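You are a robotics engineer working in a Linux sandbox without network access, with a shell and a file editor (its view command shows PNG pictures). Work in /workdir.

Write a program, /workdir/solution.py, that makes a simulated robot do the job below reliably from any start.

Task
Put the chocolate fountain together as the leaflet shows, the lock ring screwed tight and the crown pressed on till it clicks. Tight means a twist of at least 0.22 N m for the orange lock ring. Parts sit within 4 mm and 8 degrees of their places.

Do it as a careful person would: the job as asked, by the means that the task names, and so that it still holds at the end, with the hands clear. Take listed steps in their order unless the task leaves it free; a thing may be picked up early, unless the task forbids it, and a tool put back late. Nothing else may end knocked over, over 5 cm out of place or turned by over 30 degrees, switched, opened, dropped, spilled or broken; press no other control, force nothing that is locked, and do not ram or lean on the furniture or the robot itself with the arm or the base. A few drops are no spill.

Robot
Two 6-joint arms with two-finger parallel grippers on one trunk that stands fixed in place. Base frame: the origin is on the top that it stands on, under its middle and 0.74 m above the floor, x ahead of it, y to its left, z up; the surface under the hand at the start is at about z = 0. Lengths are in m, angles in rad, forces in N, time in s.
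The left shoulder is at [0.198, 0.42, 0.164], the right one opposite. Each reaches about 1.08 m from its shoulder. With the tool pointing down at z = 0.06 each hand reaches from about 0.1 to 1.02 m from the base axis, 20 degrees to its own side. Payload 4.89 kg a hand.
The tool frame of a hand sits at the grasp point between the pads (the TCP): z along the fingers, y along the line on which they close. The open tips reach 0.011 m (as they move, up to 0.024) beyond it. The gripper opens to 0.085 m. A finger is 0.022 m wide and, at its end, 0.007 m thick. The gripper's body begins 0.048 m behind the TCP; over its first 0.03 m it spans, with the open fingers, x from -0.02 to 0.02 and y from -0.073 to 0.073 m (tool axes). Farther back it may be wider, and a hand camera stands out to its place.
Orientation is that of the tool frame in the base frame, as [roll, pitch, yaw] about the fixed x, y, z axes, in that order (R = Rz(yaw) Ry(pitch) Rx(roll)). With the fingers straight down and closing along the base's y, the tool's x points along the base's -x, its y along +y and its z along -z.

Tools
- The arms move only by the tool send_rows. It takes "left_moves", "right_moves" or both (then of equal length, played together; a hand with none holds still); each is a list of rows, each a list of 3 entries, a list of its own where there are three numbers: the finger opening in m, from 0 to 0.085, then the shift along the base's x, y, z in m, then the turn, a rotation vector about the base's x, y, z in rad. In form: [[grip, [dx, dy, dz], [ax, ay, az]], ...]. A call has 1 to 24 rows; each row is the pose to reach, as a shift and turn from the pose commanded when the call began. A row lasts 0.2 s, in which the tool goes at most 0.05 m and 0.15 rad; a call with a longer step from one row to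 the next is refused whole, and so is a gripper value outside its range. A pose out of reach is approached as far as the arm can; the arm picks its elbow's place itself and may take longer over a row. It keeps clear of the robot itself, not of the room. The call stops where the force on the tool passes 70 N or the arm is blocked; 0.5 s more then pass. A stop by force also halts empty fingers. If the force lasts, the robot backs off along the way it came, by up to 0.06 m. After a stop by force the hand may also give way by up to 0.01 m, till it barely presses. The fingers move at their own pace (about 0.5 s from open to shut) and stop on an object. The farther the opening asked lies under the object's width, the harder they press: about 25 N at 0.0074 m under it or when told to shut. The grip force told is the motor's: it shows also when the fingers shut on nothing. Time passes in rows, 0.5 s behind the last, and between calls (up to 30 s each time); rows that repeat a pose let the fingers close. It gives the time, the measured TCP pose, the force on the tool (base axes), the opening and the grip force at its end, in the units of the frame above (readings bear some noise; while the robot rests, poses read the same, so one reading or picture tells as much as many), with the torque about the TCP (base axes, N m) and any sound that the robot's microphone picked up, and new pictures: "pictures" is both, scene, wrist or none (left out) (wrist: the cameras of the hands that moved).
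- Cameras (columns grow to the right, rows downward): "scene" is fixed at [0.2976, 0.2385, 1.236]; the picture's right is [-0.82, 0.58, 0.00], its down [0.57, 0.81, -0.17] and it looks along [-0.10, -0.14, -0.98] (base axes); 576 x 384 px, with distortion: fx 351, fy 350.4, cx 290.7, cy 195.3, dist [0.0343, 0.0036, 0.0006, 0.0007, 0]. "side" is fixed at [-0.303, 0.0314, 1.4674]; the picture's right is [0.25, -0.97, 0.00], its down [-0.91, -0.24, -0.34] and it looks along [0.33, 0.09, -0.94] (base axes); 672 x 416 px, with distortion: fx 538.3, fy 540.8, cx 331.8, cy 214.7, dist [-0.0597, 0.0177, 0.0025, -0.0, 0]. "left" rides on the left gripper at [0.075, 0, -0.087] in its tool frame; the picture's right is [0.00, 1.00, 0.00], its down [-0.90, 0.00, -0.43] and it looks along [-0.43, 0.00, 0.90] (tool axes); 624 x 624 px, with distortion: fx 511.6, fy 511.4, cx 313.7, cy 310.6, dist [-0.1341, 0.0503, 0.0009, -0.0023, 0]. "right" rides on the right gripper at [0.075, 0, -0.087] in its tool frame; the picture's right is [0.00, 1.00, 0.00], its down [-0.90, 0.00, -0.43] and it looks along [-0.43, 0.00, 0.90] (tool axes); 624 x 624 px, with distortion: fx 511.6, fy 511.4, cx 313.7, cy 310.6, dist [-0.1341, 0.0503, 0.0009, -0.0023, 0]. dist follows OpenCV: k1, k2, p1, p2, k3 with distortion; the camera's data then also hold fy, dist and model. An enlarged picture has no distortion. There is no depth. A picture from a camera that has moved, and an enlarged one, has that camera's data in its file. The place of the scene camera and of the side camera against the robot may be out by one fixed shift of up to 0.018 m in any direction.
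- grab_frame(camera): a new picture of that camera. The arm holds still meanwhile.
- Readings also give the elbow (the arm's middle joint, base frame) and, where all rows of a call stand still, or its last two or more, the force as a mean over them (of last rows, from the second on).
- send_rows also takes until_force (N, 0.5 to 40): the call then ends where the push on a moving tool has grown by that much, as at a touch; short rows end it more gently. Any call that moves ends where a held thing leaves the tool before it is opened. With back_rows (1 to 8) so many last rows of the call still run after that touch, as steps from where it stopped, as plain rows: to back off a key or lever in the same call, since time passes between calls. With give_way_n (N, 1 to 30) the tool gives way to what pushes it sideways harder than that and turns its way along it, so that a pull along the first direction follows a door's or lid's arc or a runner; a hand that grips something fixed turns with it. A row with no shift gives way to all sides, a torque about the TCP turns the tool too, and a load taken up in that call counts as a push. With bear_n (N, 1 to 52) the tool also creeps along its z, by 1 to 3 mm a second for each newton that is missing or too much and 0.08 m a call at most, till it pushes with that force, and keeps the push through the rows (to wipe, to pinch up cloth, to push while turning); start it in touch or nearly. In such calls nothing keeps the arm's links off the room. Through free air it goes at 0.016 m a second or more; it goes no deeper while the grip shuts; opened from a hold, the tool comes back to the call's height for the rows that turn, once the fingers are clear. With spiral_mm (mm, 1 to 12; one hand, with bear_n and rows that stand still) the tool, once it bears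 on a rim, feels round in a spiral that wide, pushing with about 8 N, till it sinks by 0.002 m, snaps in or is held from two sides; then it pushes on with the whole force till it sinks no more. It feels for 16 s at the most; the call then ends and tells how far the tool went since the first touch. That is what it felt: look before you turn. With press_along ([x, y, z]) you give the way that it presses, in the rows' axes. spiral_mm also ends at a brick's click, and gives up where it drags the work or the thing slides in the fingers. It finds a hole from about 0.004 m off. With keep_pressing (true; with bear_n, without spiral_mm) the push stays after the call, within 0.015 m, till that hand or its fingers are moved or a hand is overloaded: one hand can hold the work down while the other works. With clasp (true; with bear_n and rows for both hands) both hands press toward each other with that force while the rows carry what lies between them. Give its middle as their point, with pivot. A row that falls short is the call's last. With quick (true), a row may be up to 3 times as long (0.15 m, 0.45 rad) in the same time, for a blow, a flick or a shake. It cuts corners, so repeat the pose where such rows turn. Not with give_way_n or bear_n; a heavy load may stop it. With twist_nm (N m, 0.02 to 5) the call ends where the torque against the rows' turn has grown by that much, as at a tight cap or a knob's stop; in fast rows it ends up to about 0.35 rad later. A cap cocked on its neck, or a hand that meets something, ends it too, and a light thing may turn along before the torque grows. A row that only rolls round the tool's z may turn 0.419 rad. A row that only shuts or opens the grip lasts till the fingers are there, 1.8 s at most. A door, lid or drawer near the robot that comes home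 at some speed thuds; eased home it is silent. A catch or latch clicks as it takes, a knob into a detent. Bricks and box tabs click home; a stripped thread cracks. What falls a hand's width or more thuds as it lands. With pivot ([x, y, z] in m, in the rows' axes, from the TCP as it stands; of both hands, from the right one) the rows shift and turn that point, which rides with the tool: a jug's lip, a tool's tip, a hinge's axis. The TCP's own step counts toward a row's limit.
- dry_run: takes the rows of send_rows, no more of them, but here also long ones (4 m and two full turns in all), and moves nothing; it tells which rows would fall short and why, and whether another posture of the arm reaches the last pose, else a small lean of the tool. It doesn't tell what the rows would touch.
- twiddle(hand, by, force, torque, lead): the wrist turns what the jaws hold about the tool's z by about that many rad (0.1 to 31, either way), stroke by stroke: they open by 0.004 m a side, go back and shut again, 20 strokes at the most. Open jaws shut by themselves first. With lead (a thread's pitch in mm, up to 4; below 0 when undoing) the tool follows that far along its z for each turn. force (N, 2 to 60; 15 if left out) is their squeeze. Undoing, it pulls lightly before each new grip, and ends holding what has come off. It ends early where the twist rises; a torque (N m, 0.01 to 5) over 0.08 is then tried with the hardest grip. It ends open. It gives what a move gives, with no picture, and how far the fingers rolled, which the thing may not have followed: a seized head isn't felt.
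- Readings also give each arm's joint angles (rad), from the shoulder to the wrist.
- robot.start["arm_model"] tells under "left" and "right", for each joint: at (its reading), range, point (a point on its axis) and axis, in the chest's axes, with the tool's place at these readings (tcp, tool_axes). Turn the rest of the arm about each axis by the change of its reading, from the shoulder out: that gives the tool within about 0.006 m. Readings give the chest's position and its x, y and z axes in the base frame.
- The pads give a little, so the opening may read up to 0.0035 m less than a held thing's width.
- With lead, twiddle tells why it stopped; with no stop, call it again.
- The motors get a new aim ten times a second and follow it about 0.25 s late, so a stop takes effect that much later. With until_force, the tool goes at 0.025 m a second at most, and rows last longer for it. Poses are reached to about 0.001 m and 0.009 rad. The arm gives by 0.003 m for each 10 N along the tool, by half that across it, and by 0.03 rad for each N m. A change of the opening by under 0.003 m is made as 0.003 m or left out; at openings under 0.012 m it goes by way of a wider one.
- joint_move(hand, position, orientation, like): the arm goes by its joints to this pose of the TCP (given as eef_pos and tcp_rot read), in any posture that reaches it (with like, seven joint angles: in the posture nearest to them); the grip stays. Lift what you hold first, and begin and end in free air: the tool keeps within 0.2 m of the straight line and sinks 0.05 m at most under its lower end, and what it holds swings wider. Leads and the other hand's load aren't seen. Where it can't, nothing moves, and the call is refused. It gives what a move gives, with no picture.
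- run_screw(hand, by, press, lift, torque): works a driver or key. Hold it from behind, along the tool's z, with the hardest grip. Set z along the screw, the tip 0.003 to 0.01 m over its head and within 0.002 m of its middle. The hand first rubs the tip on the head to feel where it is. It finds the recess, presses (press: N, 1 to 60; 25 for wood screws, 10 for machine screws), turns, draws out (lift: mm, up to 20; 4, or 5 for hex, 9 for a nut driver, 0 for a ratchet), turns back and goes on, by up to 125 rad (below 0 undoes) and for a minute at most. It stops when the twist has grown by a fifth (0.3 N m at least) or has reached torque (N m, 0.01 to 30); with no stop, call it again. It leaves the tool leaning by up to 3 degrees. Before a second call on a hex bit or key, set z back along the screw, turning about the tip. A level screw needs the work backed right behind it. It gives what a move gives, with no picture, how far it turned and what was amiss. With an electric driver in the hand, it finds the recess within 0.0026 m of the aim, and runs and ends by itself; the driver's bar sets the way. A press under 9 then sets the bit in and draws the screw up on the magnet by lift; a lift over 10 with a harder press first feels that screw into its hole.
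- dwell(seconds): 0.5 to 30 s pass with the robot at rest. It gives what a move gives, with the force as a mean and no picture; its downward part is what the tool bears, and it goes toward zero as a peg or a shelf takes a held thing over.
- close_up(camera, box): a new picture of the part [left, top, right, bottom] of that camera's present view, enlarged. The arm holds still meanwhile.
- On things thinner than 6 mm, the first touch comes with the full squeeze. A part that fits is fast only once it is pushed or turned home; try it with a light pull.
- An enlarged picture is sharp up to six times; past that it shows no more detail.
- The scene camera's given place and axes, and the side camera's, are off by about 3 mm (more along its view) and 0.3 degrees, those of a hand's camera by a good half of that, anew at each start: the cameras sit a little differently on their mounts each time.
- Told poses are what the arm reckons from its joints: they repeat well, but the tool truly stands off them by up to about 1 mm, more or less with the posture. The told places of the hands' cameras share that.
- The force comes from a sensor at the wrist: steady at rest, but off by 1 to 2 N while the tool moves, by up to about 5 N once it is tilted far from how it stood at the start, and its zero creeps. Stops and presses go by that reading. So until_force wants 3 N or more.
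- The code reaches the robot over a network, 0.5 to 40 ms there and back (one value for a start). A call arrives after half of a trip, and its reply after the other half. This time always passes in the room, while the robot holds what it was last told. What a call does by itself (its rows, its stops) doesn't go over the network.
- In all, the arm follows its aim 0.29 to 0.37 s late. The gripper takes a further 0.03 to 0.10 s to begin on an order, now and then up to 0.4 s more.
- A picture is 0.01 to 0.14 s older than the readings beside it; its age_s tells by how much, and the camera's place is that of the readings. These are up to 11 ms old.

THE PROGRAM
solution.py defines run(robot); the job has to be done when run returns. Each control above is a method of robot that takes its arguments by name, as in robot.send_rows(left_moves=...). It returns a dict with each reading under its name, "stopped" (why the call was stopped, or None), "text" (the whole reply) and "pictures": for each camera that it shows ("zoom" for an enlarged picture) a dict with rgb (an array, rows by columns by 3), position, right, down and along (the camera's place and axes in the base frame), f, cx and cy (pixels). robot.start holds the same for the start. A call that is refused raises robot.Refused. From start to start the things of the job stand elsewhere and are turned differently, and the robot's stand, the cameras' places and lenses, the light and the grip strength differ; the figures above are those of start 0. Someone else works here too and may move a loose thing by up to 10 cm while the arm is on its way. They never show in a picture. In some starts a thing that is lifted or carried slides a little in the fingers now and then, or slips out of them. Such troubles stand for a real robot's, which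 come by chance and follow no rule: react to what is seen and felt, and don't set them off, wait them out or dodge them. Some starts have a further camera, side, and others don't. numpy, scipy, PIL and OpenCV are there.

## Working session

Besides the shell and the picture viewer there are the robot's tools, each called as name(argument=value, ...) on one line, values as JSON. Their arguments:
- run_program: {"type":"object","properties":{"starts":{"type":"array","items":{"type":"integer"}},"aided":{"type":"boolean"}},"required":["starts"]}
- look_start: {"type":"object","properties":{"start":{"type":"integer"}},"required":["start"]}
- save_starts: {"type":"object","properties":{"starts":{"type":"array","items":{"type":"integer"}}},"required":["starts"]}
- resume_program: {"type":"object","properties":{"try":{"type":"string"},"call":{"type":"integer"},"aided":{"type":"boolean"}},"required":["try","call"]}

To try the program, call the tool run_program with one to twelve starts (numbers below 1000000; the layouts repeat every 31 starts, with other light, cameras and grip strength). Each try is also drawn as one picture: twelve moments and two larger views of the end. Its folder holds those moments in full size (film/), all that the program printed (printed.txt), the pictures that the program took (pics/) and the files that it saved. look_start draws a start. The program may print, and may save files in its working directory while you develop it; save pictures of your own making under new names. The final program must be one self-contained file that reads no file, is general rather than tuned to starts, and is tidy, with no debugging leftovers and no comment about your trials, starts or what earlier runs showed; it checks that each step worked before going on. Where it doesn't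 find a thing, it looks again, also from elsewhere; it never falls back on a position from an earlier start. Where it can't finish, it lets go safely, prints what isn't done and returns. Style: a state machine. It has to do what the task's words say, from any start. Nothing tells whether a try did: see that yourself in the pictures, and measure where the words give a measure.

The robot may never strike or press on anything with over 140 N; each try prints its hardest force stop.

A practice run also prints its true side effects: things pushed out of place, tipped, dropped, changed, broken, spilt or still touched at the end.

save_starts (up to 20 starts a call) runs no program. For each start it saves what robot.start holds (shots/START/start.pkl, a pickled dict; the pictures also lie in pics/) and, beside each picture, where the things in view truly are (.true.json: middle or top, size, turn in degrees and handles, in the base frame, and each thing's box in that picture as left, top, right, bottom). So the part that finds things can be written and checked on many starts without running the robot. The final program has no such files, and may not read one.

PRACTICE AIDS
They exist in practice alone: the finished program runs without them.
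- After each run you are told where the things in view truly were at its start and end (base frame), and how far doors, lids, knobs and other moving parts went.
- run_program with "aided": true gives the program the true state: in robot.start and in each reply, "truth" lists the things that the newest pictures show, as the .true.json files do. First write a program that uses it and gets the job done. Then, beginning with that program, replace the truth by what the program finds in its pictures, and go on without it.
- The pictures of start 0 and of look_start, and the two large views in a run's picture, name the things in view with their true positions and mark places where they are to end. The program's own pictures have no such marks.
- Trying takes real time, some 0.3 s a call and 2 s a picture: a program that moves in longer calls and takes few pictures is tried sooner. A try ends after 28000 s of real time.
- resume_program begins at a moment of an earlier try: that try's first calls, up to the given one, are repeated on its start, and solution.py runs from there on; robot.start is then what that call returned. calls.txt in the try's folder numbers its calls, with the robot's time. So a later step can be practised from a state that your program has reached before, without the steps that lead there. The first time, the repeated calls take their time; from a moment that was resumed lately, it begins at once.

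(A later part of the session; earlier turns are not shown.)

```bash
cd /workdir; cat src/50_table.py src/55_search.py
```

```text
# ------------------------------------------------------------------------------------- what is on the table

SIGHT = 0.76                # up to this distance a hand's camera tells the parts apart


class TableMap:
    """Which cells of the table top the cameras have seen from near enough, and which were bare."""

    CELL = 0.01

    def __init__(self):
        x, y = np.meshgrid(np.arange(-0.15, 1.0, self.CELL), np.arange(-1.0, 1.1, self.CELL), indexing="ij")
        self.points = np.stack([x, y, 0 * x], axis=-1)
        self.work_area = (1.0 * ((x > 0) & (x < 0.62) & (y > -0.55) & (y < 0.72))
                          + 0.25 * ((x > -0.08) & (x < 0.8) & (y > -0.65) & (y < 0.85)))
        self.searched = np.zeros(x.shape, bool)
        self.bare = np.zeros(x.shape, bool)

    def note(self, view):
        pixels = view.project(self.points)
        self.bare |= pick(view.clear & view.colours["table"], pixels)
        well_inside = cv2.erode(view.clear.astype(np.uint8), np.ones((31, 31))) > 0
        self.searched |= pick(well_inside, pixels) & (length(self.points - view.camera.p) < SIGHT)

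    def at(self, layer, points):
        return pick(layer.T, (points[..., :2] - self.points[0, 0, :2]) / self.CELL)

    def solid_patches(self):
        """The middles of the patches of bare table that are too big to be specks."""
        return self.points[cv2.erode(self.bare.astype(np.uint8), np.ones((5, 5))) > 0]

    def find_leaflet(self, views):
        """The leaflet's pose, from where the lower and side edges of its face stand out against the table; or None."""
        ahead, across, _ = np.eye(3)
        lower, side = np.linspace(-0.2, 0.2, 12)[:, None] * across, np.linspace(0.1, 0.65, 12)[:, None] * LEAFLET_TOP
        edges = np.array([lower, side + LEAFLET_WIDTH / 2 * across, side - LEAFLET_WIDTH / 2 * across])
        inward = 0.011 * np.array([ahead, -across, across])[:, None]
        places = self.points[np.all(np.abs(self.points[..., :2] - [0.55, 0]) < [0.25, 0.6], axis=-1)]
        yaws = np.radians(np.arange(-36, 37, 2))
        shares = np.zeros((len(yaws), len(places), 3))
        for share, yaw in zip(shares, yaws):
            on, off = (places[:, None, None] + (edges + way * inward) @ turn(yaw * UP).T for way in (1, -1))
            possible = self.at(self.bare, 2 * on[:, 0] - off[:, 0]).sum(axis=1) < 2
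            stands_out = table_shows = False
            for view in views:
                table = view.clear & view.colours["table"]
                inside, outside = view.project(on[possible]), view.project(off[possible])
                stands_out |= pick(view.clear & ~table, inside) & pick(table, outside)
                table_shows |= pick(table, inside)
            share[possible] = np.mean(stands_out - 3.0 * table_shows, axis=2)
        merits = np.minimum(shares[..., 0], shares[..., 1:].max(axis=2)) + 0.2 * shares.sum(axis=2)
        if merits.max() < 0.6:
            return None
        best_yaws, best_places = np.nonzero(merits > merits.max() - 0.05)
        return Pose(places[best_places].mean(axis=0), turn(yaws[best_yaws].mean() * UP))


class Workplace:
    """Both arms and what is known of the things round them."""

    # Joint angles that keep an arm out of the way: turned outward, or else drawn up high.
    BERTHS = np.array([[np.radians(heading), -0.15, elbow, elbow - 0.15, np.pi / 2, 0.0]
                       for elbow, headings in ((1.55, (-50, -35, -70)), (1.0, (-20, -90, -5, 15, 35, 50)))
                       for heading in headings])

    def __init__(self, robot):
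        self.robot = robot
        self.arms = [Arm(robot, "left"), Arm(robot, "right")]
        self.table = TableMap()
        self.leaflet = None
        self.places = {}            # the poses of the loose parts and of the base
        self.fallen = set()         # parts that have slipped out of the fingers
        self.bumps = []             # thin posts where the fingers have met something
        self.fitted = [BASE]
        self.berths = {}
        reached = np.vstack([self.spheres_of(arm, arm.joints)[0] for arm in self.arms])[:, :2]
        self.bounds = np.array([[-1.0, min(reached[:, 1].min() - 0.12, -0.72)],
                                np.maximum(reached.max(axis=0) + 0.06, [0.72, 0.65])])

    def other(self, arm):
        return self.arms[1 - self.arms.index(arm)]

    @staticmethod
    def spheres_of(arm, joints):
        """Centres and radii of spheres that cover an arm's links and its hand."""
        places, axes, capsules = arm.kinematics.forward(joints[None])
        centres, radii = beads(capsules, list(range(8)), 7)
        hand = hand_spheres(arm.opening)
        return np.vstack([centres[0], places + hand[:, :3] @ axes[0].T]), np.r_[radii, hand[:, 3]]

    def screens(self, arm, joints):
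        """Spheres that can block the view of an arm in this posture: its links, the other arm and the mast."""
        mast = beads(MAST, list(range(6)), 24)
        own = beads(arm.kinematics.forward(joints[None])[2], list(range(5)), 9)
        centres, radii = self.spheres_of(self.other(arm), self.other(arm).joints)
        return np.vstack([mast[0][0], own[0][0], centres]), np.r_[mast[1], own[1], radii]

    def on_fountain(self, pose):
        return length(flat(pose.p - self.places[BASE].p)) < 0.02

    def note_bump(self, arm):
        """Either finger may have met it."""
        for side in (-1, 1):
            x, y, z = arm.pose.outward([0, side * (arm.opening / 2 + 0.01), fingertip(arm.opening)])
            self.bumps.append((x, y, MM, z))

    def posts(self, without=()):
        """Upright cylinders (x, y, radius, height) that cover the fountain, the loose parts and the bumps."""
        posts = list(self.bumps)
        for part, pose in self.places.items():
            if part in without:
                continue
            if pose.lean > 0.3:
                spots = pose.outward(np.linspace(0, part.solid.height, 8)[:, None] * UP)
                posts += [(x, y, part.solid.radius, z + part.solid.radius) for x, y, z in spots]
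            else:
                pieces = [(piece, piece.seat) for piece in self.fitted] if part is BASE else [(part, pose.p[2])]
                posts += [(*pose.p[:2], radius, foot + height)
                          for piece, foot in pieces for radius, height in piece.solid.steps]
        return np.array(posts)

    def planner(self, arm, without=(), hold=None, opening=None, other_parked=False):
        """A planner for the arm as it is, or with another load or opening, or with the other arm parked."""
        other = self.other(arm)
        places, axes, links = other.kinematics.forward((self.berths[other] if other_parked else other.joints)[None])
        hand = hand_spheres(other.opening)
        if other.hold is not None:
            hand = np.vstack([hand, other.hold.spheres()])
        balls = (places + hand[:, :3] @ axes[0].T)[None]
        capsules = tuple(np.hstack(both) for both in zip(links, (balls, balls, hand[:, 3])))
        hold = hold or arm.hold
        rooms = [Room(capsules, self.posts(left_out), self.leaflet, self.bounds) for left_out in ((), without)]
        opening = arm.opening if opening is None else opening
        return Planner(arm.kinematics, arm.shunned, *rooms, opening, hold and hold.spheres())

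    def path(self, arm, goal):
        """Tool poses that lead the arm to the goal, or None."""
        joints = arm.kinematics.solve_poses([goal])[0]
        route = None if np.isnan(joints[0]) else self.planner(arm).route(arm.joints, joints)
        if route is None:
            return None
        places, axes, _ = arm.kinematics.forward(route)
        return [Pose(*pose) for pose in zip(places[1:-1], axes[1:-1])] + [goal]

    def travel(self, arm, goals):
        """Take the arm to the first of the goals that there is a way to, and tell which that is."""
        for goal in goals:
            path = self.path(arm, goal)
            if path:
                arm.move(path)
                return goal
        raise Setback(f"the {arm.name} arm finds no way")

    def foreseen(self, part, done=False):
        """The workplace as it will be when a part's turn has come, or when it is done."""
        later = copy(self)
        later.fitted = LEAFLET_ORDER[:LEAFLET_ORDER.index(part) + done]
        later.places = {other: pose for other, pose in self.places.items() if other not in later.fitted[1:]}
        return later

    def free_berths(self, arm):
        """The berths that the arm has a way to, and that the fountain will not grow into."""
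        now, later = self.planner(arm), self.foreseen(CROWN, done=True).planner(arm)
        free = np.minimum(now.clearance(self.BERTHS), later.clearance(self.BERTHS)) > 0.002
        return (joints for joints in self.BERTHS[free] if now.route(arm.joints, joints) is not None)

    def choose_berths(self):
        for arm in self.arms:
            self.berths[arm] = next(self.free_berths(arm), arm.joints)

    def berthings(self):
        """Set the berths in each of the possible ways in turn, the best first."""
        self.choose_berths()
        yield
        for berths in zip_longest(*(islice(self.free_berths(arm), 1, None) for arm in self.arms)):
            self.berths.update({arm: berth for arm, berth in zip(self.arms, berths) if berth is not None})
            yield

    def park(self, arm):
        if np.abs(self.berths[arm] - arm.joints).max() > 0.05:
            places, axes, _ = arm.kinematics.forward(self.berths[arm][None])
            self.travel(arm, [Pose(places[0], axes[0])])

    def park_both(self):
        """One arm may have to make way before the other can get to its best berth."""
        for arm in self.arms + self.arms[:1]:
            self.choose_berths()
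            self.park(arm)

    def look(self, arm):
        """A new view from the arm's camera. The part in its hand counts as hiding what is behind it."""
        arm.stand(1, pictures="wrist")
        camera = arm.pose.carry(arm.mount)
        robot_parts = screened(camera.p, camera.outward(arm.rays.reshape(-1, 3)), *self.screens(arm, arm.joints))
        view = arm.view(arm.unshaded() & arm.past_load() & ~arm.enlarged(robot_parts))
        self.table.note(view)
        return view

    def visible_shares(self, arm, poses, points, weights, margin=1):
        """Which share of the weighted points the camera would see from each tool pose; 0 if it can't go there."""
        joints = arm.kinematics.solve_poses(poses)
        clear = cv2.erode((arm.unshaded() & arm.past_load()).astype(np.uint8), np.ones((margin, margin))) > 0
        shares = np.zeros(len(poses))
        for i in np.flatnonzero(self.planner(arm).clearance(joints) > 0.005):
            camera = poses[i].carry(arm.mount)
            pixels = arm.lens.project(camera.inward(points))
            shown = np.flatnonzero(pick(clear, pixels) & (length(points - camera.p) < SIGHT))
            shares[i] = weights[shown][~screened(camera.p, points[shown], *self.screens(arm, joints[i]))].sum()
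        return shares / weights.sum()

    def overlook(self, wanted, earlier):
        """Take a view from high up, and from elsewhere than the earlier ones, that shows most of the wanted cells."""
        points, weights = (layer[::3, ::3][wanted[::3, ::3] > 0] for layer in (self.table.points, wanted))
        offers = []
        for arm in self.arms:
            poses = [arm.gazing(np.array([x, y, 0.0]), 0.56, yaw, slant)
                     for x in (0.1, 0.25, 0.4, 0.55) for y in np.arange(-0.5, 0.7, 0.165)
                     for yaw in np.arange(8) * np.pi / 4 for slant in (0.0, 0.35)]
            poses = [pose for pose in poses if all(length(pose.outward(arm.mount.p) - view.camera.p) > 0.08
                                                   for view in earlier)]
            shares = self.visible_shares(arm, poses, points, weights, 33)
            offers += [(share / (1 + 0.08 * arm.way_to(pose)), arm, pose)
                       for share, pose in zip(shares, poses) if share > 0]
        view = self.look_from_best(offers)
        if view is None:
            raise Setback("no camera gets to where it is needed")
        return view

    def look_from_best(self, offers):
        """A view from the best of the offered (merit, arm, tool pose) that there is a way to; or None."""
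        for _, arm, pose in sorted(offers, key=lambda offer: -offer[0])[:12]:
            path = self.path(arm, pose)
            if path:
                arm.move(path)
                return self.look(arm)
        return None

    def update_bounds(self):
        """Let the arms go as far as the table has been seen to reach, since walls may stand beyond it."""
        patches = self.table.solid_patches()[:, :2]
        if len(patches):
            self.bounds[0, 1] = min(self.bounds[0, 1], patches[:, 1].min() - 0.15)
            self.bounds[1] = np.maximum(self.bounds[1], patches.max(axis=0) + 0.03)


# ------------------------------------------------------------------------------------------- finding the parts

@dataclass(eq=False)
class Offer:
    """A place where a part seems to be."""
    part: Part
    pose: Pose
    promise: float
    sure: bool


class Search:
    """Looks over the table with both hands' cameras for the parts whose places are not known."""

    LIKELY, SURE = 0.7, 1.12
    VIEWS = 10

    def __init__(self, shop):
        self.shop = shop
        self.offers = []
        self.checked = []       # (part, place) for what has been looked at from close by

    @property
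    def missing(self):
        shop = self.shop
        return [part for part in LEAFLET_ORDER if part not in shop.places and part not in shop.fitted[1:]]

    def run(self, interest, least):
        """Take at least so many views of the interesting cells, and go on till nothing is missing."""
        shop, table = self.shop, self.shop.table
        table.searched[:] = False
        views = []
        while len(views) < self.VIEWS:
            views.append(shop.overlook(interest * np.where(table.searched, 0.02, 1.0), views))
            shop.update_bounds()
            self.collect(views[-1])
            if len(views) >= least:
                shop.leaflet = shop.leaflet or table.find_leaflet(views)
                if shop.leaflet or len(views) >= 2 * least:
                    self.settle()
                    if not self.missing:
                        return
        raise Setback("can't find the " + ", ".join(part.name for part in self.missing))

    def collect(self, view):
        """A match promises less if it was half out of view, or if the part is not expected to lie."""
        table = self.shop.table
        cells = table.points[(length(table.points - view.camera.p) < SIGHT) & (table.work_area > 0)]
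        for part in self.missing:
            fallen = part in self.shop.fallen
            matches = [match for floor in part.floors for match in view.scan(part, Pose(floor * UP), cells)[:3]]
            if part.solid.slender:
                matches += view.scan_lying(part, cells)[:2]
            if fallen:
                tumbled = [match for rest in part.tumbles for match in view.scan(part, rest, cells)]
                matches += sorted(tumbled, key=merit_of, reverse=True)[:4]
            for rough in matches:
                match = view.locate_resting(part, rough.pose)
                promise = match.merit - 0.5 * max(0.8 - match.shown, 0) - 0.25 * (match.pose.lies and not fallen)
                sure = promise > self.SURE and not (fallen or part.solid.slender)
                if promise > self.LIKELY:
                    self.offers.append(Offer(part, match.pose, promise, sure))

    def has_room(self, part, middle):
        """Can the part be there? The leaflet shows pictures of the parts, and another part may have the place."""
        shop = self.shop
        if shop.leaflet is not None:
            x, y, _ = shop.leaflet.inward(middle)
            if x > -0.015 and abs(y) < LEAFLET_WIDTH / 2 + 0.015:
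                return False
        return all(length(flat(middle - other.solid.middle(pose))) > other.solid.radius + 0.5 * part.solid.radius
                   for other, pose in shop.places.items())

    def settle(self):
        """Take the best offers first. One that is not sure is checked from close by, and then competes anew."""
        places = self.shop.places
        while self.offers:
            offer = max(self.offers, key=lambda offer: offer.promise)
            self.offers.remove(offer)
            part, middle = offer.part, offer.part.solid.middle(offer.pose)
            if part in places or not self.has_room(part, middle):
                continue
            if offer.sure:
                places[part] = offer.pose
            elif all(length(middle - spot) > 0.01 for other, spot in self.checked if other is part):
                self.checked.append((part, middle))
                match = self.check(part, offer.pose)
                mirrors_table = part is COLUMN and match.pose.stands      # then only its edges tell
                if match.confirms if mirrors_table else match.merit > FOUND:
                    self.offers.append(Offer(part, match.pose, match.merit, sure=True))

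    def check(self, part, pose):
        """Match a part anew in a slanting view from close by."""
        middle = part.solid.middle(pose)
        points = middle + (part.solid.radius + 0.01) * circle(8)
        offers = []
        for arm in self.shop.arms:
            poses = [arm.gazing(middle, distance, yaw, slant) for yaw in np.arange(12) * np.pi / 6
                     for distance, slant in ((0.33, 0.45), (0.36, 0.25), (0.44, 0.4))]
            poses = [tool for tool in poses if tool.p[2] > CLUTTER_HEIGHT + 0.04]
            shares = self.shop.visible_shares(arm, poses, points, np.ones(len(points)))
            offers += [(share - length(tool.p - middle) - 0.05 * arm.way_to(tool), arm, tool)
                       for share, tool in zip(shares, poses) if share > 0.5]
        view = self.shop.look_from_best(offers)
        if view is None:
            return Match(pose)
        guesses = [pose]
        if part.tumbles and part in self.shop.fallen:
            guesses += [rest.shifted(flat(middle)) for rest in [ORIGIN] + part.tumbles]
        if part.solid.slender and pose.lies:
            guesses.append(pose.carry(part.solid.upside_down))
        return max((view.locate_resting(part, guess) for guess in guesses), key=merit_of)
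```

```bash
cd /workdir; cat src/40_arm.py src/30_room.py; cat dev_fault.py
```

```text
# ------------------------------------------------------------------------------------------------------ an arm

class Setback(Exception):
    """A step did not go as meant."""


class FellShort(Setback):
    """An arm did not get to where it was sent."""


@dataclass
class Hold:
    """A part between the fingers."""
    part: Part
    pose: Pose                  # its pose in the tool frame
    rest: Pose                  # the pose in which it is to be put down, were that at the origin

    def spheres(self):
        """Spheres (x, y, z, radius) that cover the part, in the tool frame."""
        solid = self.part.solid
        if solid.slender:
            radius = solid.radius
            centres = np.linspace(radius, solid.height - radius, 9)[:, None] * UP
        else:
            radius = solid.height / 2
            centres = (solid.radius - 0.7 * radius) * circle(16) + radius * UP
        return np.column_stack([self.pose.outward(centres), np.full(len(centres), radius)])

    def tool_for(self, foot, yaw):
        """The tool pose, with this heading, that holds the part as it would rest on a point."""
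        tool = self.rest.carry(self.pose.inverse)
        return Pose(foot, turn((yaw - np.arctan2(-tool.R[0, 1], tool.R[1, 1])) * UP)).carry(tool)

    def shortfall(self):
        """How far above its seat a tier has to be let go, lest the hand meet the top of the column."""
        if self.part.mouth < COLUMN.seat + COLUMN.solid.height - MM:
            return 0.0
        outline = np.concatenate(np.linspace(UNDERSIDE[:-1], UNDERSIDE[1:], 30))
        points = self.pose.inward(np.insert(outline, 1, 0.0, axis=1))
        lowest = points[length(points[:, :2]) < 0.016, 2].min(initial=1.0)
        return max(self.part.mouth + 3 * MM - lowest - self.part.seat, 0.0)


def camera_of(picture):
    axes = np.stack([picture["right"], picture["down"], picture["along"]], axis=1)
    return Pose(np.array(picture["position"], float), Rotation.from_matrix(axes).as_matrix())


class Arm:
    """One arm with its fingers and its camera."""

    ROW_SHIFT, ROW_TURN, ROW_TIME, ROWS = 0.043, 0.125, 0.2, 24
    COARSE = 4                  # masks are worked out for every so many pixels

    def __init__(self, robot, name):
        self.robot, self.name = robot, name
        self.reply = robot.start
        self.kinematics = Kinematics(robot.start["arm_model"][name])
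        self.grip = FULL_OPENING
        self.hold = None
        self.sounds = ""
        self.shunned = []           # postures that it has failed to get to
        picture = robot.start["pictures"][name]
        self.lens = Lens(picture)
        self.mount = self.pose.relate(camera_of(picture))
        self.calibrated = False
        rows, columns = np.mgrid[tuple(slice(self.COARSE / 2 - 0.5, size, self.COARSE) for size in self.lens.shape)]
        self.rays = self.lens.rays(np.column_stack([columns.ravel(), rows.ravel()])).reshape(*rows.shape, 3)

    def read(self, what):
        return np.array(self.reply[f"{self.name}_{what}"], float)

    @property
    def pose(self):
        return Pose(self.read("eef_pos"), Rotation.from_euler("xyz", self.read("tcp_rot")).as_matrix())

    @property
    def joints(self):
        return Kinematics.six(self.read("joint angles"))

    @property
    def opening(self):
        return float(np.clip(self.read("grip_width"), 0, FULL_OPENING))

    @property
    def yaw(self):
        across = self.pose.R[:, 1]
        return np.arctan2(-across[0], across[1])

    @property
    def held_pose(self):
        return self.pose.carry(self.hold.pose)

    def grips(self, width):
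        """Is something of this width between the shut fingers?"""
        return self.opening > width - 0.005

    def way_to(self, pose):
        """How far the joint that turns most has to turn to reach the pose."""
        return np.abs(self.kinematics.solve_poses([pose]) - self.joints).max()

    def handiest(self, poses, costs):
        """The poses of finite cost, the cheap and near ones first."""
        costs = costs + 0.06 * np.nan_to_num(np.abs(self.kinematics.solve_poses(poses) - self.joints)).sum(axis=1)
        return [poses[i] for i in np.argsort(costs) if costs[i] < np.inf]

    def send(self, rows, **options):
        """Send a row for each of these tool poses. Tells why the call was stopped, if it was."""
        start = self.pose
        moves = [[self.grip, np.round(row.p - start.p, 5).tolist(), np.round(rotvec_of(row.R @ start.R.T), 5).tolist()]
                 for row in rows]
        self.reply = self.robot.send_rows(**{f"{self.name}_moves": moves}, **options)
        self.sounds += str(self.reply.get("heard") or "")
        return self.reply["stopped"]

    def stand(self, rows, **options):
        return self.send([self.pose] * rows, **options)

        self.grip = float(np.clip(opening, 0, FULL_OPENING))
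        self.stand(2)

    def calls_along(self, poses, pace):
        """The rows of each call on the way through the poses. Each call starts and ends gently."""
        poses = [self.pose] + poses
        places = np.array([pose.p for pose in poses])
        axes = Rotation.from_matrix([pose.R for pose in poses])
        legs = np.maximum(length(np.diff(places, axis=0)) / self.ROW_SHIFT,
                          (axes[1:] * axes[:-1].inv()).magnitude() / self.ROW_TURN)
        gone = np.r_[0, np.cumsum(legs / pace + 1e-6)]
        ends = np.linspace(0, gone[-1], int(gone[-1] / (self.ROWS - 4)) + 2)
        for begin, end in zip(ends, ends[1:]):
            count = int(end - begin) + (3 if end - begin > 0.5 else 1)
            speeds = np.minimum(np.minimum(np.arange(1, count + 1), np.arange(count, 0, -1)), 2)
            marks = np.minimum(begin + (end - begin) * np.cumsum(speeds) / speeds.sum(), end)
            spots = np.column_stack([np.interp(marks, gone, places[:, i]) for i in range(3)])
            yield [Pose(*row) for row in zip(spots, Slerp(gone, axes)(marks).as_matrix())]

    def follow(self, poses, pace=1.0, **options):
        """Go through the poses in turn. Tells why it was stopped, if it was."""
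        way = [self.pose]
        for rows in self.calls_along(poses, pace):
            stopped = self.send(rows, **options)
            way += rows
            if stopped and "passed its limit" in stopped:
                self.retreat(way)
            if stopped:
                return stopped
            if length(self.pose.p - rows[-1].p) > 0.008 or self.pose.angle_to(rows[-1]) > 0.05:
                self.retreat(way)
                raise FellShort(f"the {self.name} arm fell short of its aim")
        return None

    def retreat(self, way):
        """Remember where on its way the arm could not go on, and go back a little."""
        here = np.argmin([length(pose.p - self.pose.p) + 0.3 * pose.angle_to(self.pose) for pose in way])
        onward = np.nan_to_num(self.kinematics.solve_poses(way[:here + 4][-1:])[0] - self.joints)
        self.shunned.append(self.joints + Planner.SHUN * unit(onward))
        for rows in self.calls_along(way[max(here - 2, 0):here + 1][::-1], 0.5):
            self.send(rows)

    def move(self, poses, pace=1.0):
        """Follow poses through free air."""
        stopped = self.follow(poses, pace)
        if stopped:
            raise Setback(f"the {self.name} arm was stopped: {stopped}")

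    def rise(self, height, pace):
        """Go straight up by a height, or as far as the arm gets."""
        poses = [self.pose.raised(rise) for rise in np.linspace(0, height, 11)[1:]]
        reachable = np.isfinite(self.kinematics.solve_poses(poses)[:, 0]).cumprod().sum()
        if reachable:
            with suppress(FellShort):
                self.move(poses[:reachable], pace)

    def feel(self, pose, speed, force):
        """Go slowly to a pose, or till a touch. Tells whether there was one."""
        stopped = self.follow([pose], speed * self.ROW_TIME / self.ROW_SHIFT, until_force=force)
        if stopped and "as was asked" not in stopped:
            raise Setback(f"the {self.name} arm was stopped: {stopped}")
        return bool(stopped)

    def unshaded(self):
        """The mask of those pixels that neither the fingers nor what they hold can hide."""
        shade = np.zeros(self.lens.shape, np.uint8)
        for corners in finger_blocks(self.opening):
            pixels = self.lens.project(self.mount.inward(corners))
            cv2.fillConvexPoly(shade, cv2.convexHull(np.round(pixels).astype(np.int32)), 1)
        shade[[0, -1]] = shade[:, [0, -1]] = 1
        return cv2.dilate(shade, np.ones((7, 7))) == 0

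    def enlarged(self, coarse_mask):
        """A mask over the camera's rays as one over its pixels, with a margin."""
        mask = cv2.dilate(coarse_mask.reshape(self.rays.shape[:2]).astype(np.uint8), np.ones((3, 3)))
        return cv2.resize(mask, self.lens.shape[::-1], interpolation=cv2.INTER_NEAREST) > 0

    def past_load(self):
        """The mask of those pixels that look past, or through the bore of, the part in the hand."""
        if self.hold is None:
            return np.ones(self.lens.shape, bool)
        camera = self.hold.pose.relate(self.mount)
        far = camera.outward(0.4 * self.rays.reshape(-1, 3))
        pieces = [self.hold.part.solid.blocks(camera.p, piece) for piece in np.array_split(far, 12)]
        return ~self.enlarged(np.concatenate(pieces))

    def view(self, clear):
        """The picture of the last reply."""
        return View(self.lens, self.pose.carry(self.mount), self.reply["pictures"][self.name]["rgb"], clear)

    def gazing(self, point, distance, yaw, slant):
        """The tool pose from which the camera looks at a point, slanting forward from the vertical."""
        axes = tool_axes(yaw, slant - GAZE)
        return Pose(point - distance * tool_axes(yaw, slant)[:, 2] - axes @ self.mount.p, axes)


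# --------------------------------------------------------------------------------------- the room and paths

LEAFLET_WIDTH, LEAFLET_DEPTH = 0.42, 0.193
LEAFLET_TOP = np.array([0.153, 0.0, 0.265])     # the upper edge of its leaning face, from the lower one
CLUTTER_HEIGHT = 0.16       # nothing loose on the table is taller


@dataclass
class Room:
    """What an arm has to keep clear of, apart from itself."""
    other_arm: tuple            # its capsules
    posts: np.ndarray           # upright cylinders on the table: x, y, radius, height
    leaflet: Pose               # the middle of its lower edge, x pointing away from the robot; or None
    bounds: np.ndarray          # the least and the greatest x and y

    def gaps(self, centres, radii):
        """The least gap (n,) between spheres and the things on the table or the walls."""
        gap = np.minimum(centres[..., :2] - self.bounds[0], self.bounds[1] - centres[..., :2]).min(axis=-1)
        if len(self.posts):
            beside = length(centres[..., None, :2] - self.posts[:, :2]) - self.posts[:, 2]
            above = centres[..., None, 2] - self.posts[:, 3]
            outside = np.hypot(np.maximum(beside, 0), np.maximum(above, 0))
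            gap = np.minimum(gap, (outside + np.minimum(np.maximum(beside, above), 0)).min(axis=-1))
        if self.leaflet is not None:
            x, y, z = np.moveaxis(self.leaflet.inward(centres), -1, 0)
            face = (z * LEAFLET_TOP[0] - x * LEAFLET_TOP[2]) / length(LEAFLET_TOP)
            sides = [face, -x, x - LEAFLET_DEPTH, z - LEAFLET_TOP[2], np.abs(y) - LEAFLET_WIDTH / 2]
            gap = np.minimum(gap, np.max(sides, axis=0) - 0.008)
        return (gap - radii).min(axis=1)

    def spare(self, spheres, mast, other_arm, things):
        """The room (n,) that spheres have beyond these margins."""
        return np.min([gaps_to_capsules(*spheres, MAST) - mast, gaps_to_capsules(*spheres, self.other_arm) - other_arm,
                       self.gaps(*spheres) - things], axis=0)


class Planner:
    """Tells how much room one arm has in given postures, and finds paths between them."""

    LINK_MARGIN = 0.033
    SHUN = 0.15                 # the joints keep this far from a shunned posture

    def __init__(self, kinematics, shunned, room, hand_room, opening, load=None):
        """The hand's room lacks those things that the hand is meant to work on."""
        self.kinematics, self.shunned, self.room, self.hand_room = kinematics, shunned, room, hand_room
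        self.hand = hand_spheres(opening)
        self.load = np.zeros((0, 4)) if load is None else load

    def clearance(self, q):
        """The room to spare (n,) beyond the needed margins; below zero, a posture is not allowed."""
        spare = np.full(len(q), -1.0)
        valid = np.flatnonzero(~np.isnan(q[:, 0]))
        for first in range(0, len(valid), 400):
            rows = valid[first:first + 400]
            spare[rows] = self._clearance(q[rows])
        return spare

    def _clearance(self, q):
        places, axes, own = self.kinematics.forward(q)
        hand, load = ((places[:, None] + np.einsum("nij,kj->nki", axes, spheres[:, :3]), spheres[:, 3])
                      for spheres in (self.hand, self.load))
        wrist = beads(own, [6, 7], 5)
        links = beads(own, [2, 3, 4, 5], 7)
        gaps = [gaps_to_capsules(*hand, own, [0, 3, 4]) - 0.03,
                gaps_to_capsules(*hand, own, [1]) - 0.045,
                gaps_to_capsules(*hand, own, [2]) - 0.022,
                gaps_to_capsules(*wrist, own, slice(0, 4)) - 0.045,
                (hand[0][..., 2] - hand[1])[:, hand[1] > 0.015].min(axis=1) - 0.008,
                (wrist[0][..., 2] - wrist[1]).min(axis=1) - 0.045]
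        gaps += [self.hand_room.spare(hand, mast=0.008, other_arm=0.048, things=0.005),
                 self.room.spare(wrist, mast=0.035, other_arm=0.052, things=0.03),
                 self.room.spare(links, mast=0.045, other_arm=0.052, things=self.LINK_MARGIN)]
        gaps += [0.1 * (length(q - posture) - self.SHUN) for posture in self.shunned]
        if len(self.load):
            gaps += [gaps_to_capsules(*load, own, slice(0, 5)) - 0.02,
                     self.hand_room.spare(load, mast=0.0, other_arm=0.02, things=0.004)]
        return np.min(gaps, axis=0)

    def clearance_of(self, poses):
        return self.clearance(self.kinematics.solve_poses(poses))

    def barred(self, a, b):
        """Does something by the arm's foot keep its shoulder from swinging between the postures a and b?"""
        headings = np.arange(-np.pi, np.pi, 0.03)
        shoulders = beads(self.kinematics.forward(np.outer(headings, np.eye(6)[0]))[2], [2], 7)
        blocked = headings[self.room.gaps(*shoulders) < self.LINK_MARGIN - 0.001]
        low, high = np.minimum(a[..., 0], b[..., 0]) + 0.1, np.maximum(a[..., 0], b[..., 0]) - 0.1
        return np.searchsorted(blocked, low) < np.searchsorted(blocked, high)

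    def _upright_leg(self, q, height):
        """The postures on the way straight up from q to a height."""
        places, axes, _ = self.kinematics.forward(q[None])
        rise = height - places[0, 2]
        if rise < 0.005:
            return q[None]
        steps = np.linspace(0, rise, int(rise / 0.012) + 2)[1:, None]
        leg = self.kinematics.solve(places + steps * UP, np.repeat(axes, len(steps), axis=0))
        return np.unwrap(np.vstack([q, leg]), axis=0)

    @staticmethod
    def _swing(a, b):
        weight = np.array([1.0, 1.0, 1.0, 0.6, 0.6, 0.3])
        return np.linspace(a, b, int(np.max(np.abs(b - a) * weight) / 0.025) + 2)

    def _lowest(self, q):
        places, axes, _ = self.kinematics.forward(q)
        spheres = np.vstack([self.hand, self.load])
        return (places[:, None, 2] + axes[:, 2] @ spheres[:, :3].T - spheres[:, 3]).min(axis=1)

    def route(self, start, goal):
        """Postures (n, 6) that lead up from start, across and down to goal; or None."""
        if self.barred(start, goal):
            return None
        ends = np.array([start, goal])
        near_ends = np.minimum(self.clearance(ends) - 0.003, 0.0)
        top = self.kinematics.forward(ends)[0][:, 2].max()
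        legs = []
        for height in [top] + [h for h in (0.16, 0.22, 0.28, 0.34, 0.4, 0.46, 0.52) if h > top + 0.02]:
            up, down = self._upright_leg(start, height), self._upright_leg(goal, height)
            if self.clearance(up).min() >= near_ends[0] and self.clearance(down).min() >= near_ends[1]:
                legs.append((up, down))
        legs.append((start[None], goal[None]))
        for wanted in (0.02, 0.0):
            for up, down in legs:
                across = self._swing(up[-1], down[-1])
                if self._passable(across, wanted):
                    return np.vstack([up, across, down[::-1]])
        for via in self._detours(start, goal):
            for up, down in legs[::-2]:
                first, second = self._swing(up[-1], via), self._swing(via, down[-1])
                if self._passable(first, 0.0) and self._passable(second, 0.0):
                    return np.vstack([up, first, second, down[::-1]])
        return None

    def _passable(self, q, wanted):
        """Is there the wanted room all along? Close to its ends a swing may be as tight and low as they are."""
        places = self.kinematics.forward(q)[0]
        gone = np.stack([length(places - places[end]) + 0.1 * np.abs(q - q[end]).max(axis=1) for end in (0, -1)])
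        lowest = self._lowest(q)
        if np.any(lowest < np.minimum(CLUTTER_HEIGHT + 0.015, (lowest[[0, -1], None] - 0.03 + 0.5 * gone).min(axis=0))):
            return False
        spare = self.clearance(q)
        return np.all(spare >= np.minimum(wanted, (spare[[0, -1], None] - 0.004 + 0.1 * gone).min(axis=0)))

    def _detours(self, start, goal):
        """Free and high postures to pass through, those that lengthen the way least first."""
        spread = np.array([0.7, 0.4, 0.4, 0.5, 0.4, 0.8])
        q = (start + goal) / 2 + spread * np.random.default_rng(0).normal(size=(500, 6))
        q = self.kinematics.solve(*self.kinematics.forward(q)[:2])
        q = q[self.clearance(q) > 0.02]
        q = q[self._lowest(q) > CLUTTER_HEIGHT + 0.015]
        return q[np.argsort(length(q - start) + length(q - goal))][:40]


# ======== fault injection (dev only)
_FA = {}
def _once(key):
    if key in _FA.get('todo', ()): _FA['todo'].remove(key); _print('INJECT', key, 'call', _R[0].n); return True
_grasp = Assembly.grasp
def _grasp2(self):
    nxt = _grasp(self); arm, part, rng = self.arm, self.part, _FA['rng']
    if _once('drop ' + part.name):
        shop = self.shop; here = arm.held_pose.p; ch = Chooser(shop, part)
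        spots = ch.free_spots(0.05); spot = spots[np.argmin(length(spots - flat(here)))]
        lo, hi = {AUGER: (0.1, 0.3), COLUMN: (0.1, 0.4), CROWN: (0.8, 1.2), RING: (0.9, 1.2)}.get(part, (0, 0.1))
        goals = []
        for _ in range(200):
            tool = arm.hold.tool_for(np.zeros(3), rng.uniform(0, 6.3)); R = turn(rng.choice([-1, 1]) * rng.uniform(lo, hi) * tool.R[:, 1])
            goals.append(Pose(spot + rng.uniform(.06, .14) * UP, R).carry(tool))
        goals = [g for g, c in zip(goals, shop.planner(arm).clearance_of(goals)) if c > 0.01][:10]
        try: shop.travel(arm, goals)
        except Setback: _print('no way to drop'); return nxt
        arm.set_grip(self.plan.grip.opening); arm.stand(3); arm.set_grip(0)
        raise Setback('injected slip')
    return nxt
_grasp2.__name__ = 'grasp'; Assembly.grasp = _grasp2
_feel = Arm.feel
def _feel2(self, pose, speed, force):
    if force == 12 and 'no click' in _FA.get('todo', ()): return _feel(self, pose.raised(0.004), speed, 3)
    if force == 20 and _once('no click'): return True
    if force == 12 and _once('late click'): return _feel(self, pose.raised(0.002), speed, 3)
    return _feel(self, pose, speed, force)
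Arm.feel = _feel2
_insert = Assembly.insert
def _insert2(self):
    if _once('off ' + self.part.name):
        self.shop.places[BASE] = self.shop.places[BASE].shifted(3.5 * MM * circle(7)[_FA['rng'].integers(7)])
    if _once('ram ' + self.part.name):
        self.arm.move([self.arm.pose.raised(-0.2)], 0.15)
    if _once('jam ' + self.part.name):
        self.arm.hold.pose = self.arm.pose.relate(self.arm.held_pose.raised(0.014))
    return _insert(self)
_insert2.__name__ = 'insert'; Assembly.insert = _insert2
_inspect = Assembly.inspect
def _inspect2(self):
    part = self.part; nxt = _inspect(self)
    if part in self.shop.fitted:
        if part is RING and _once('loosen'): self.shop.fitted.pop(); self.secured = True; self.last_seen = self.shop.places[BASE]; return self.loosen
        if _once('astray ' + part.name):
            self.shop.fitted.pop(); self.shop.places[part] = self.last_seen = self.shop.places[BASE].raised(part.seat); raise Setback('injected astray')
    return nxt
_inspect2.__name__ = 'inspect'; Assembly.inspect = _inspect2
_run2 = run
def run(robot):
    _FA['rng'] = rng = np.random.default_rng(int(robot.start['pictures']['left']['rgb'].sum()))
    _FA['todo'] = FAULTS(rng); _print(_FA['todo']); _run2(robot)
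```

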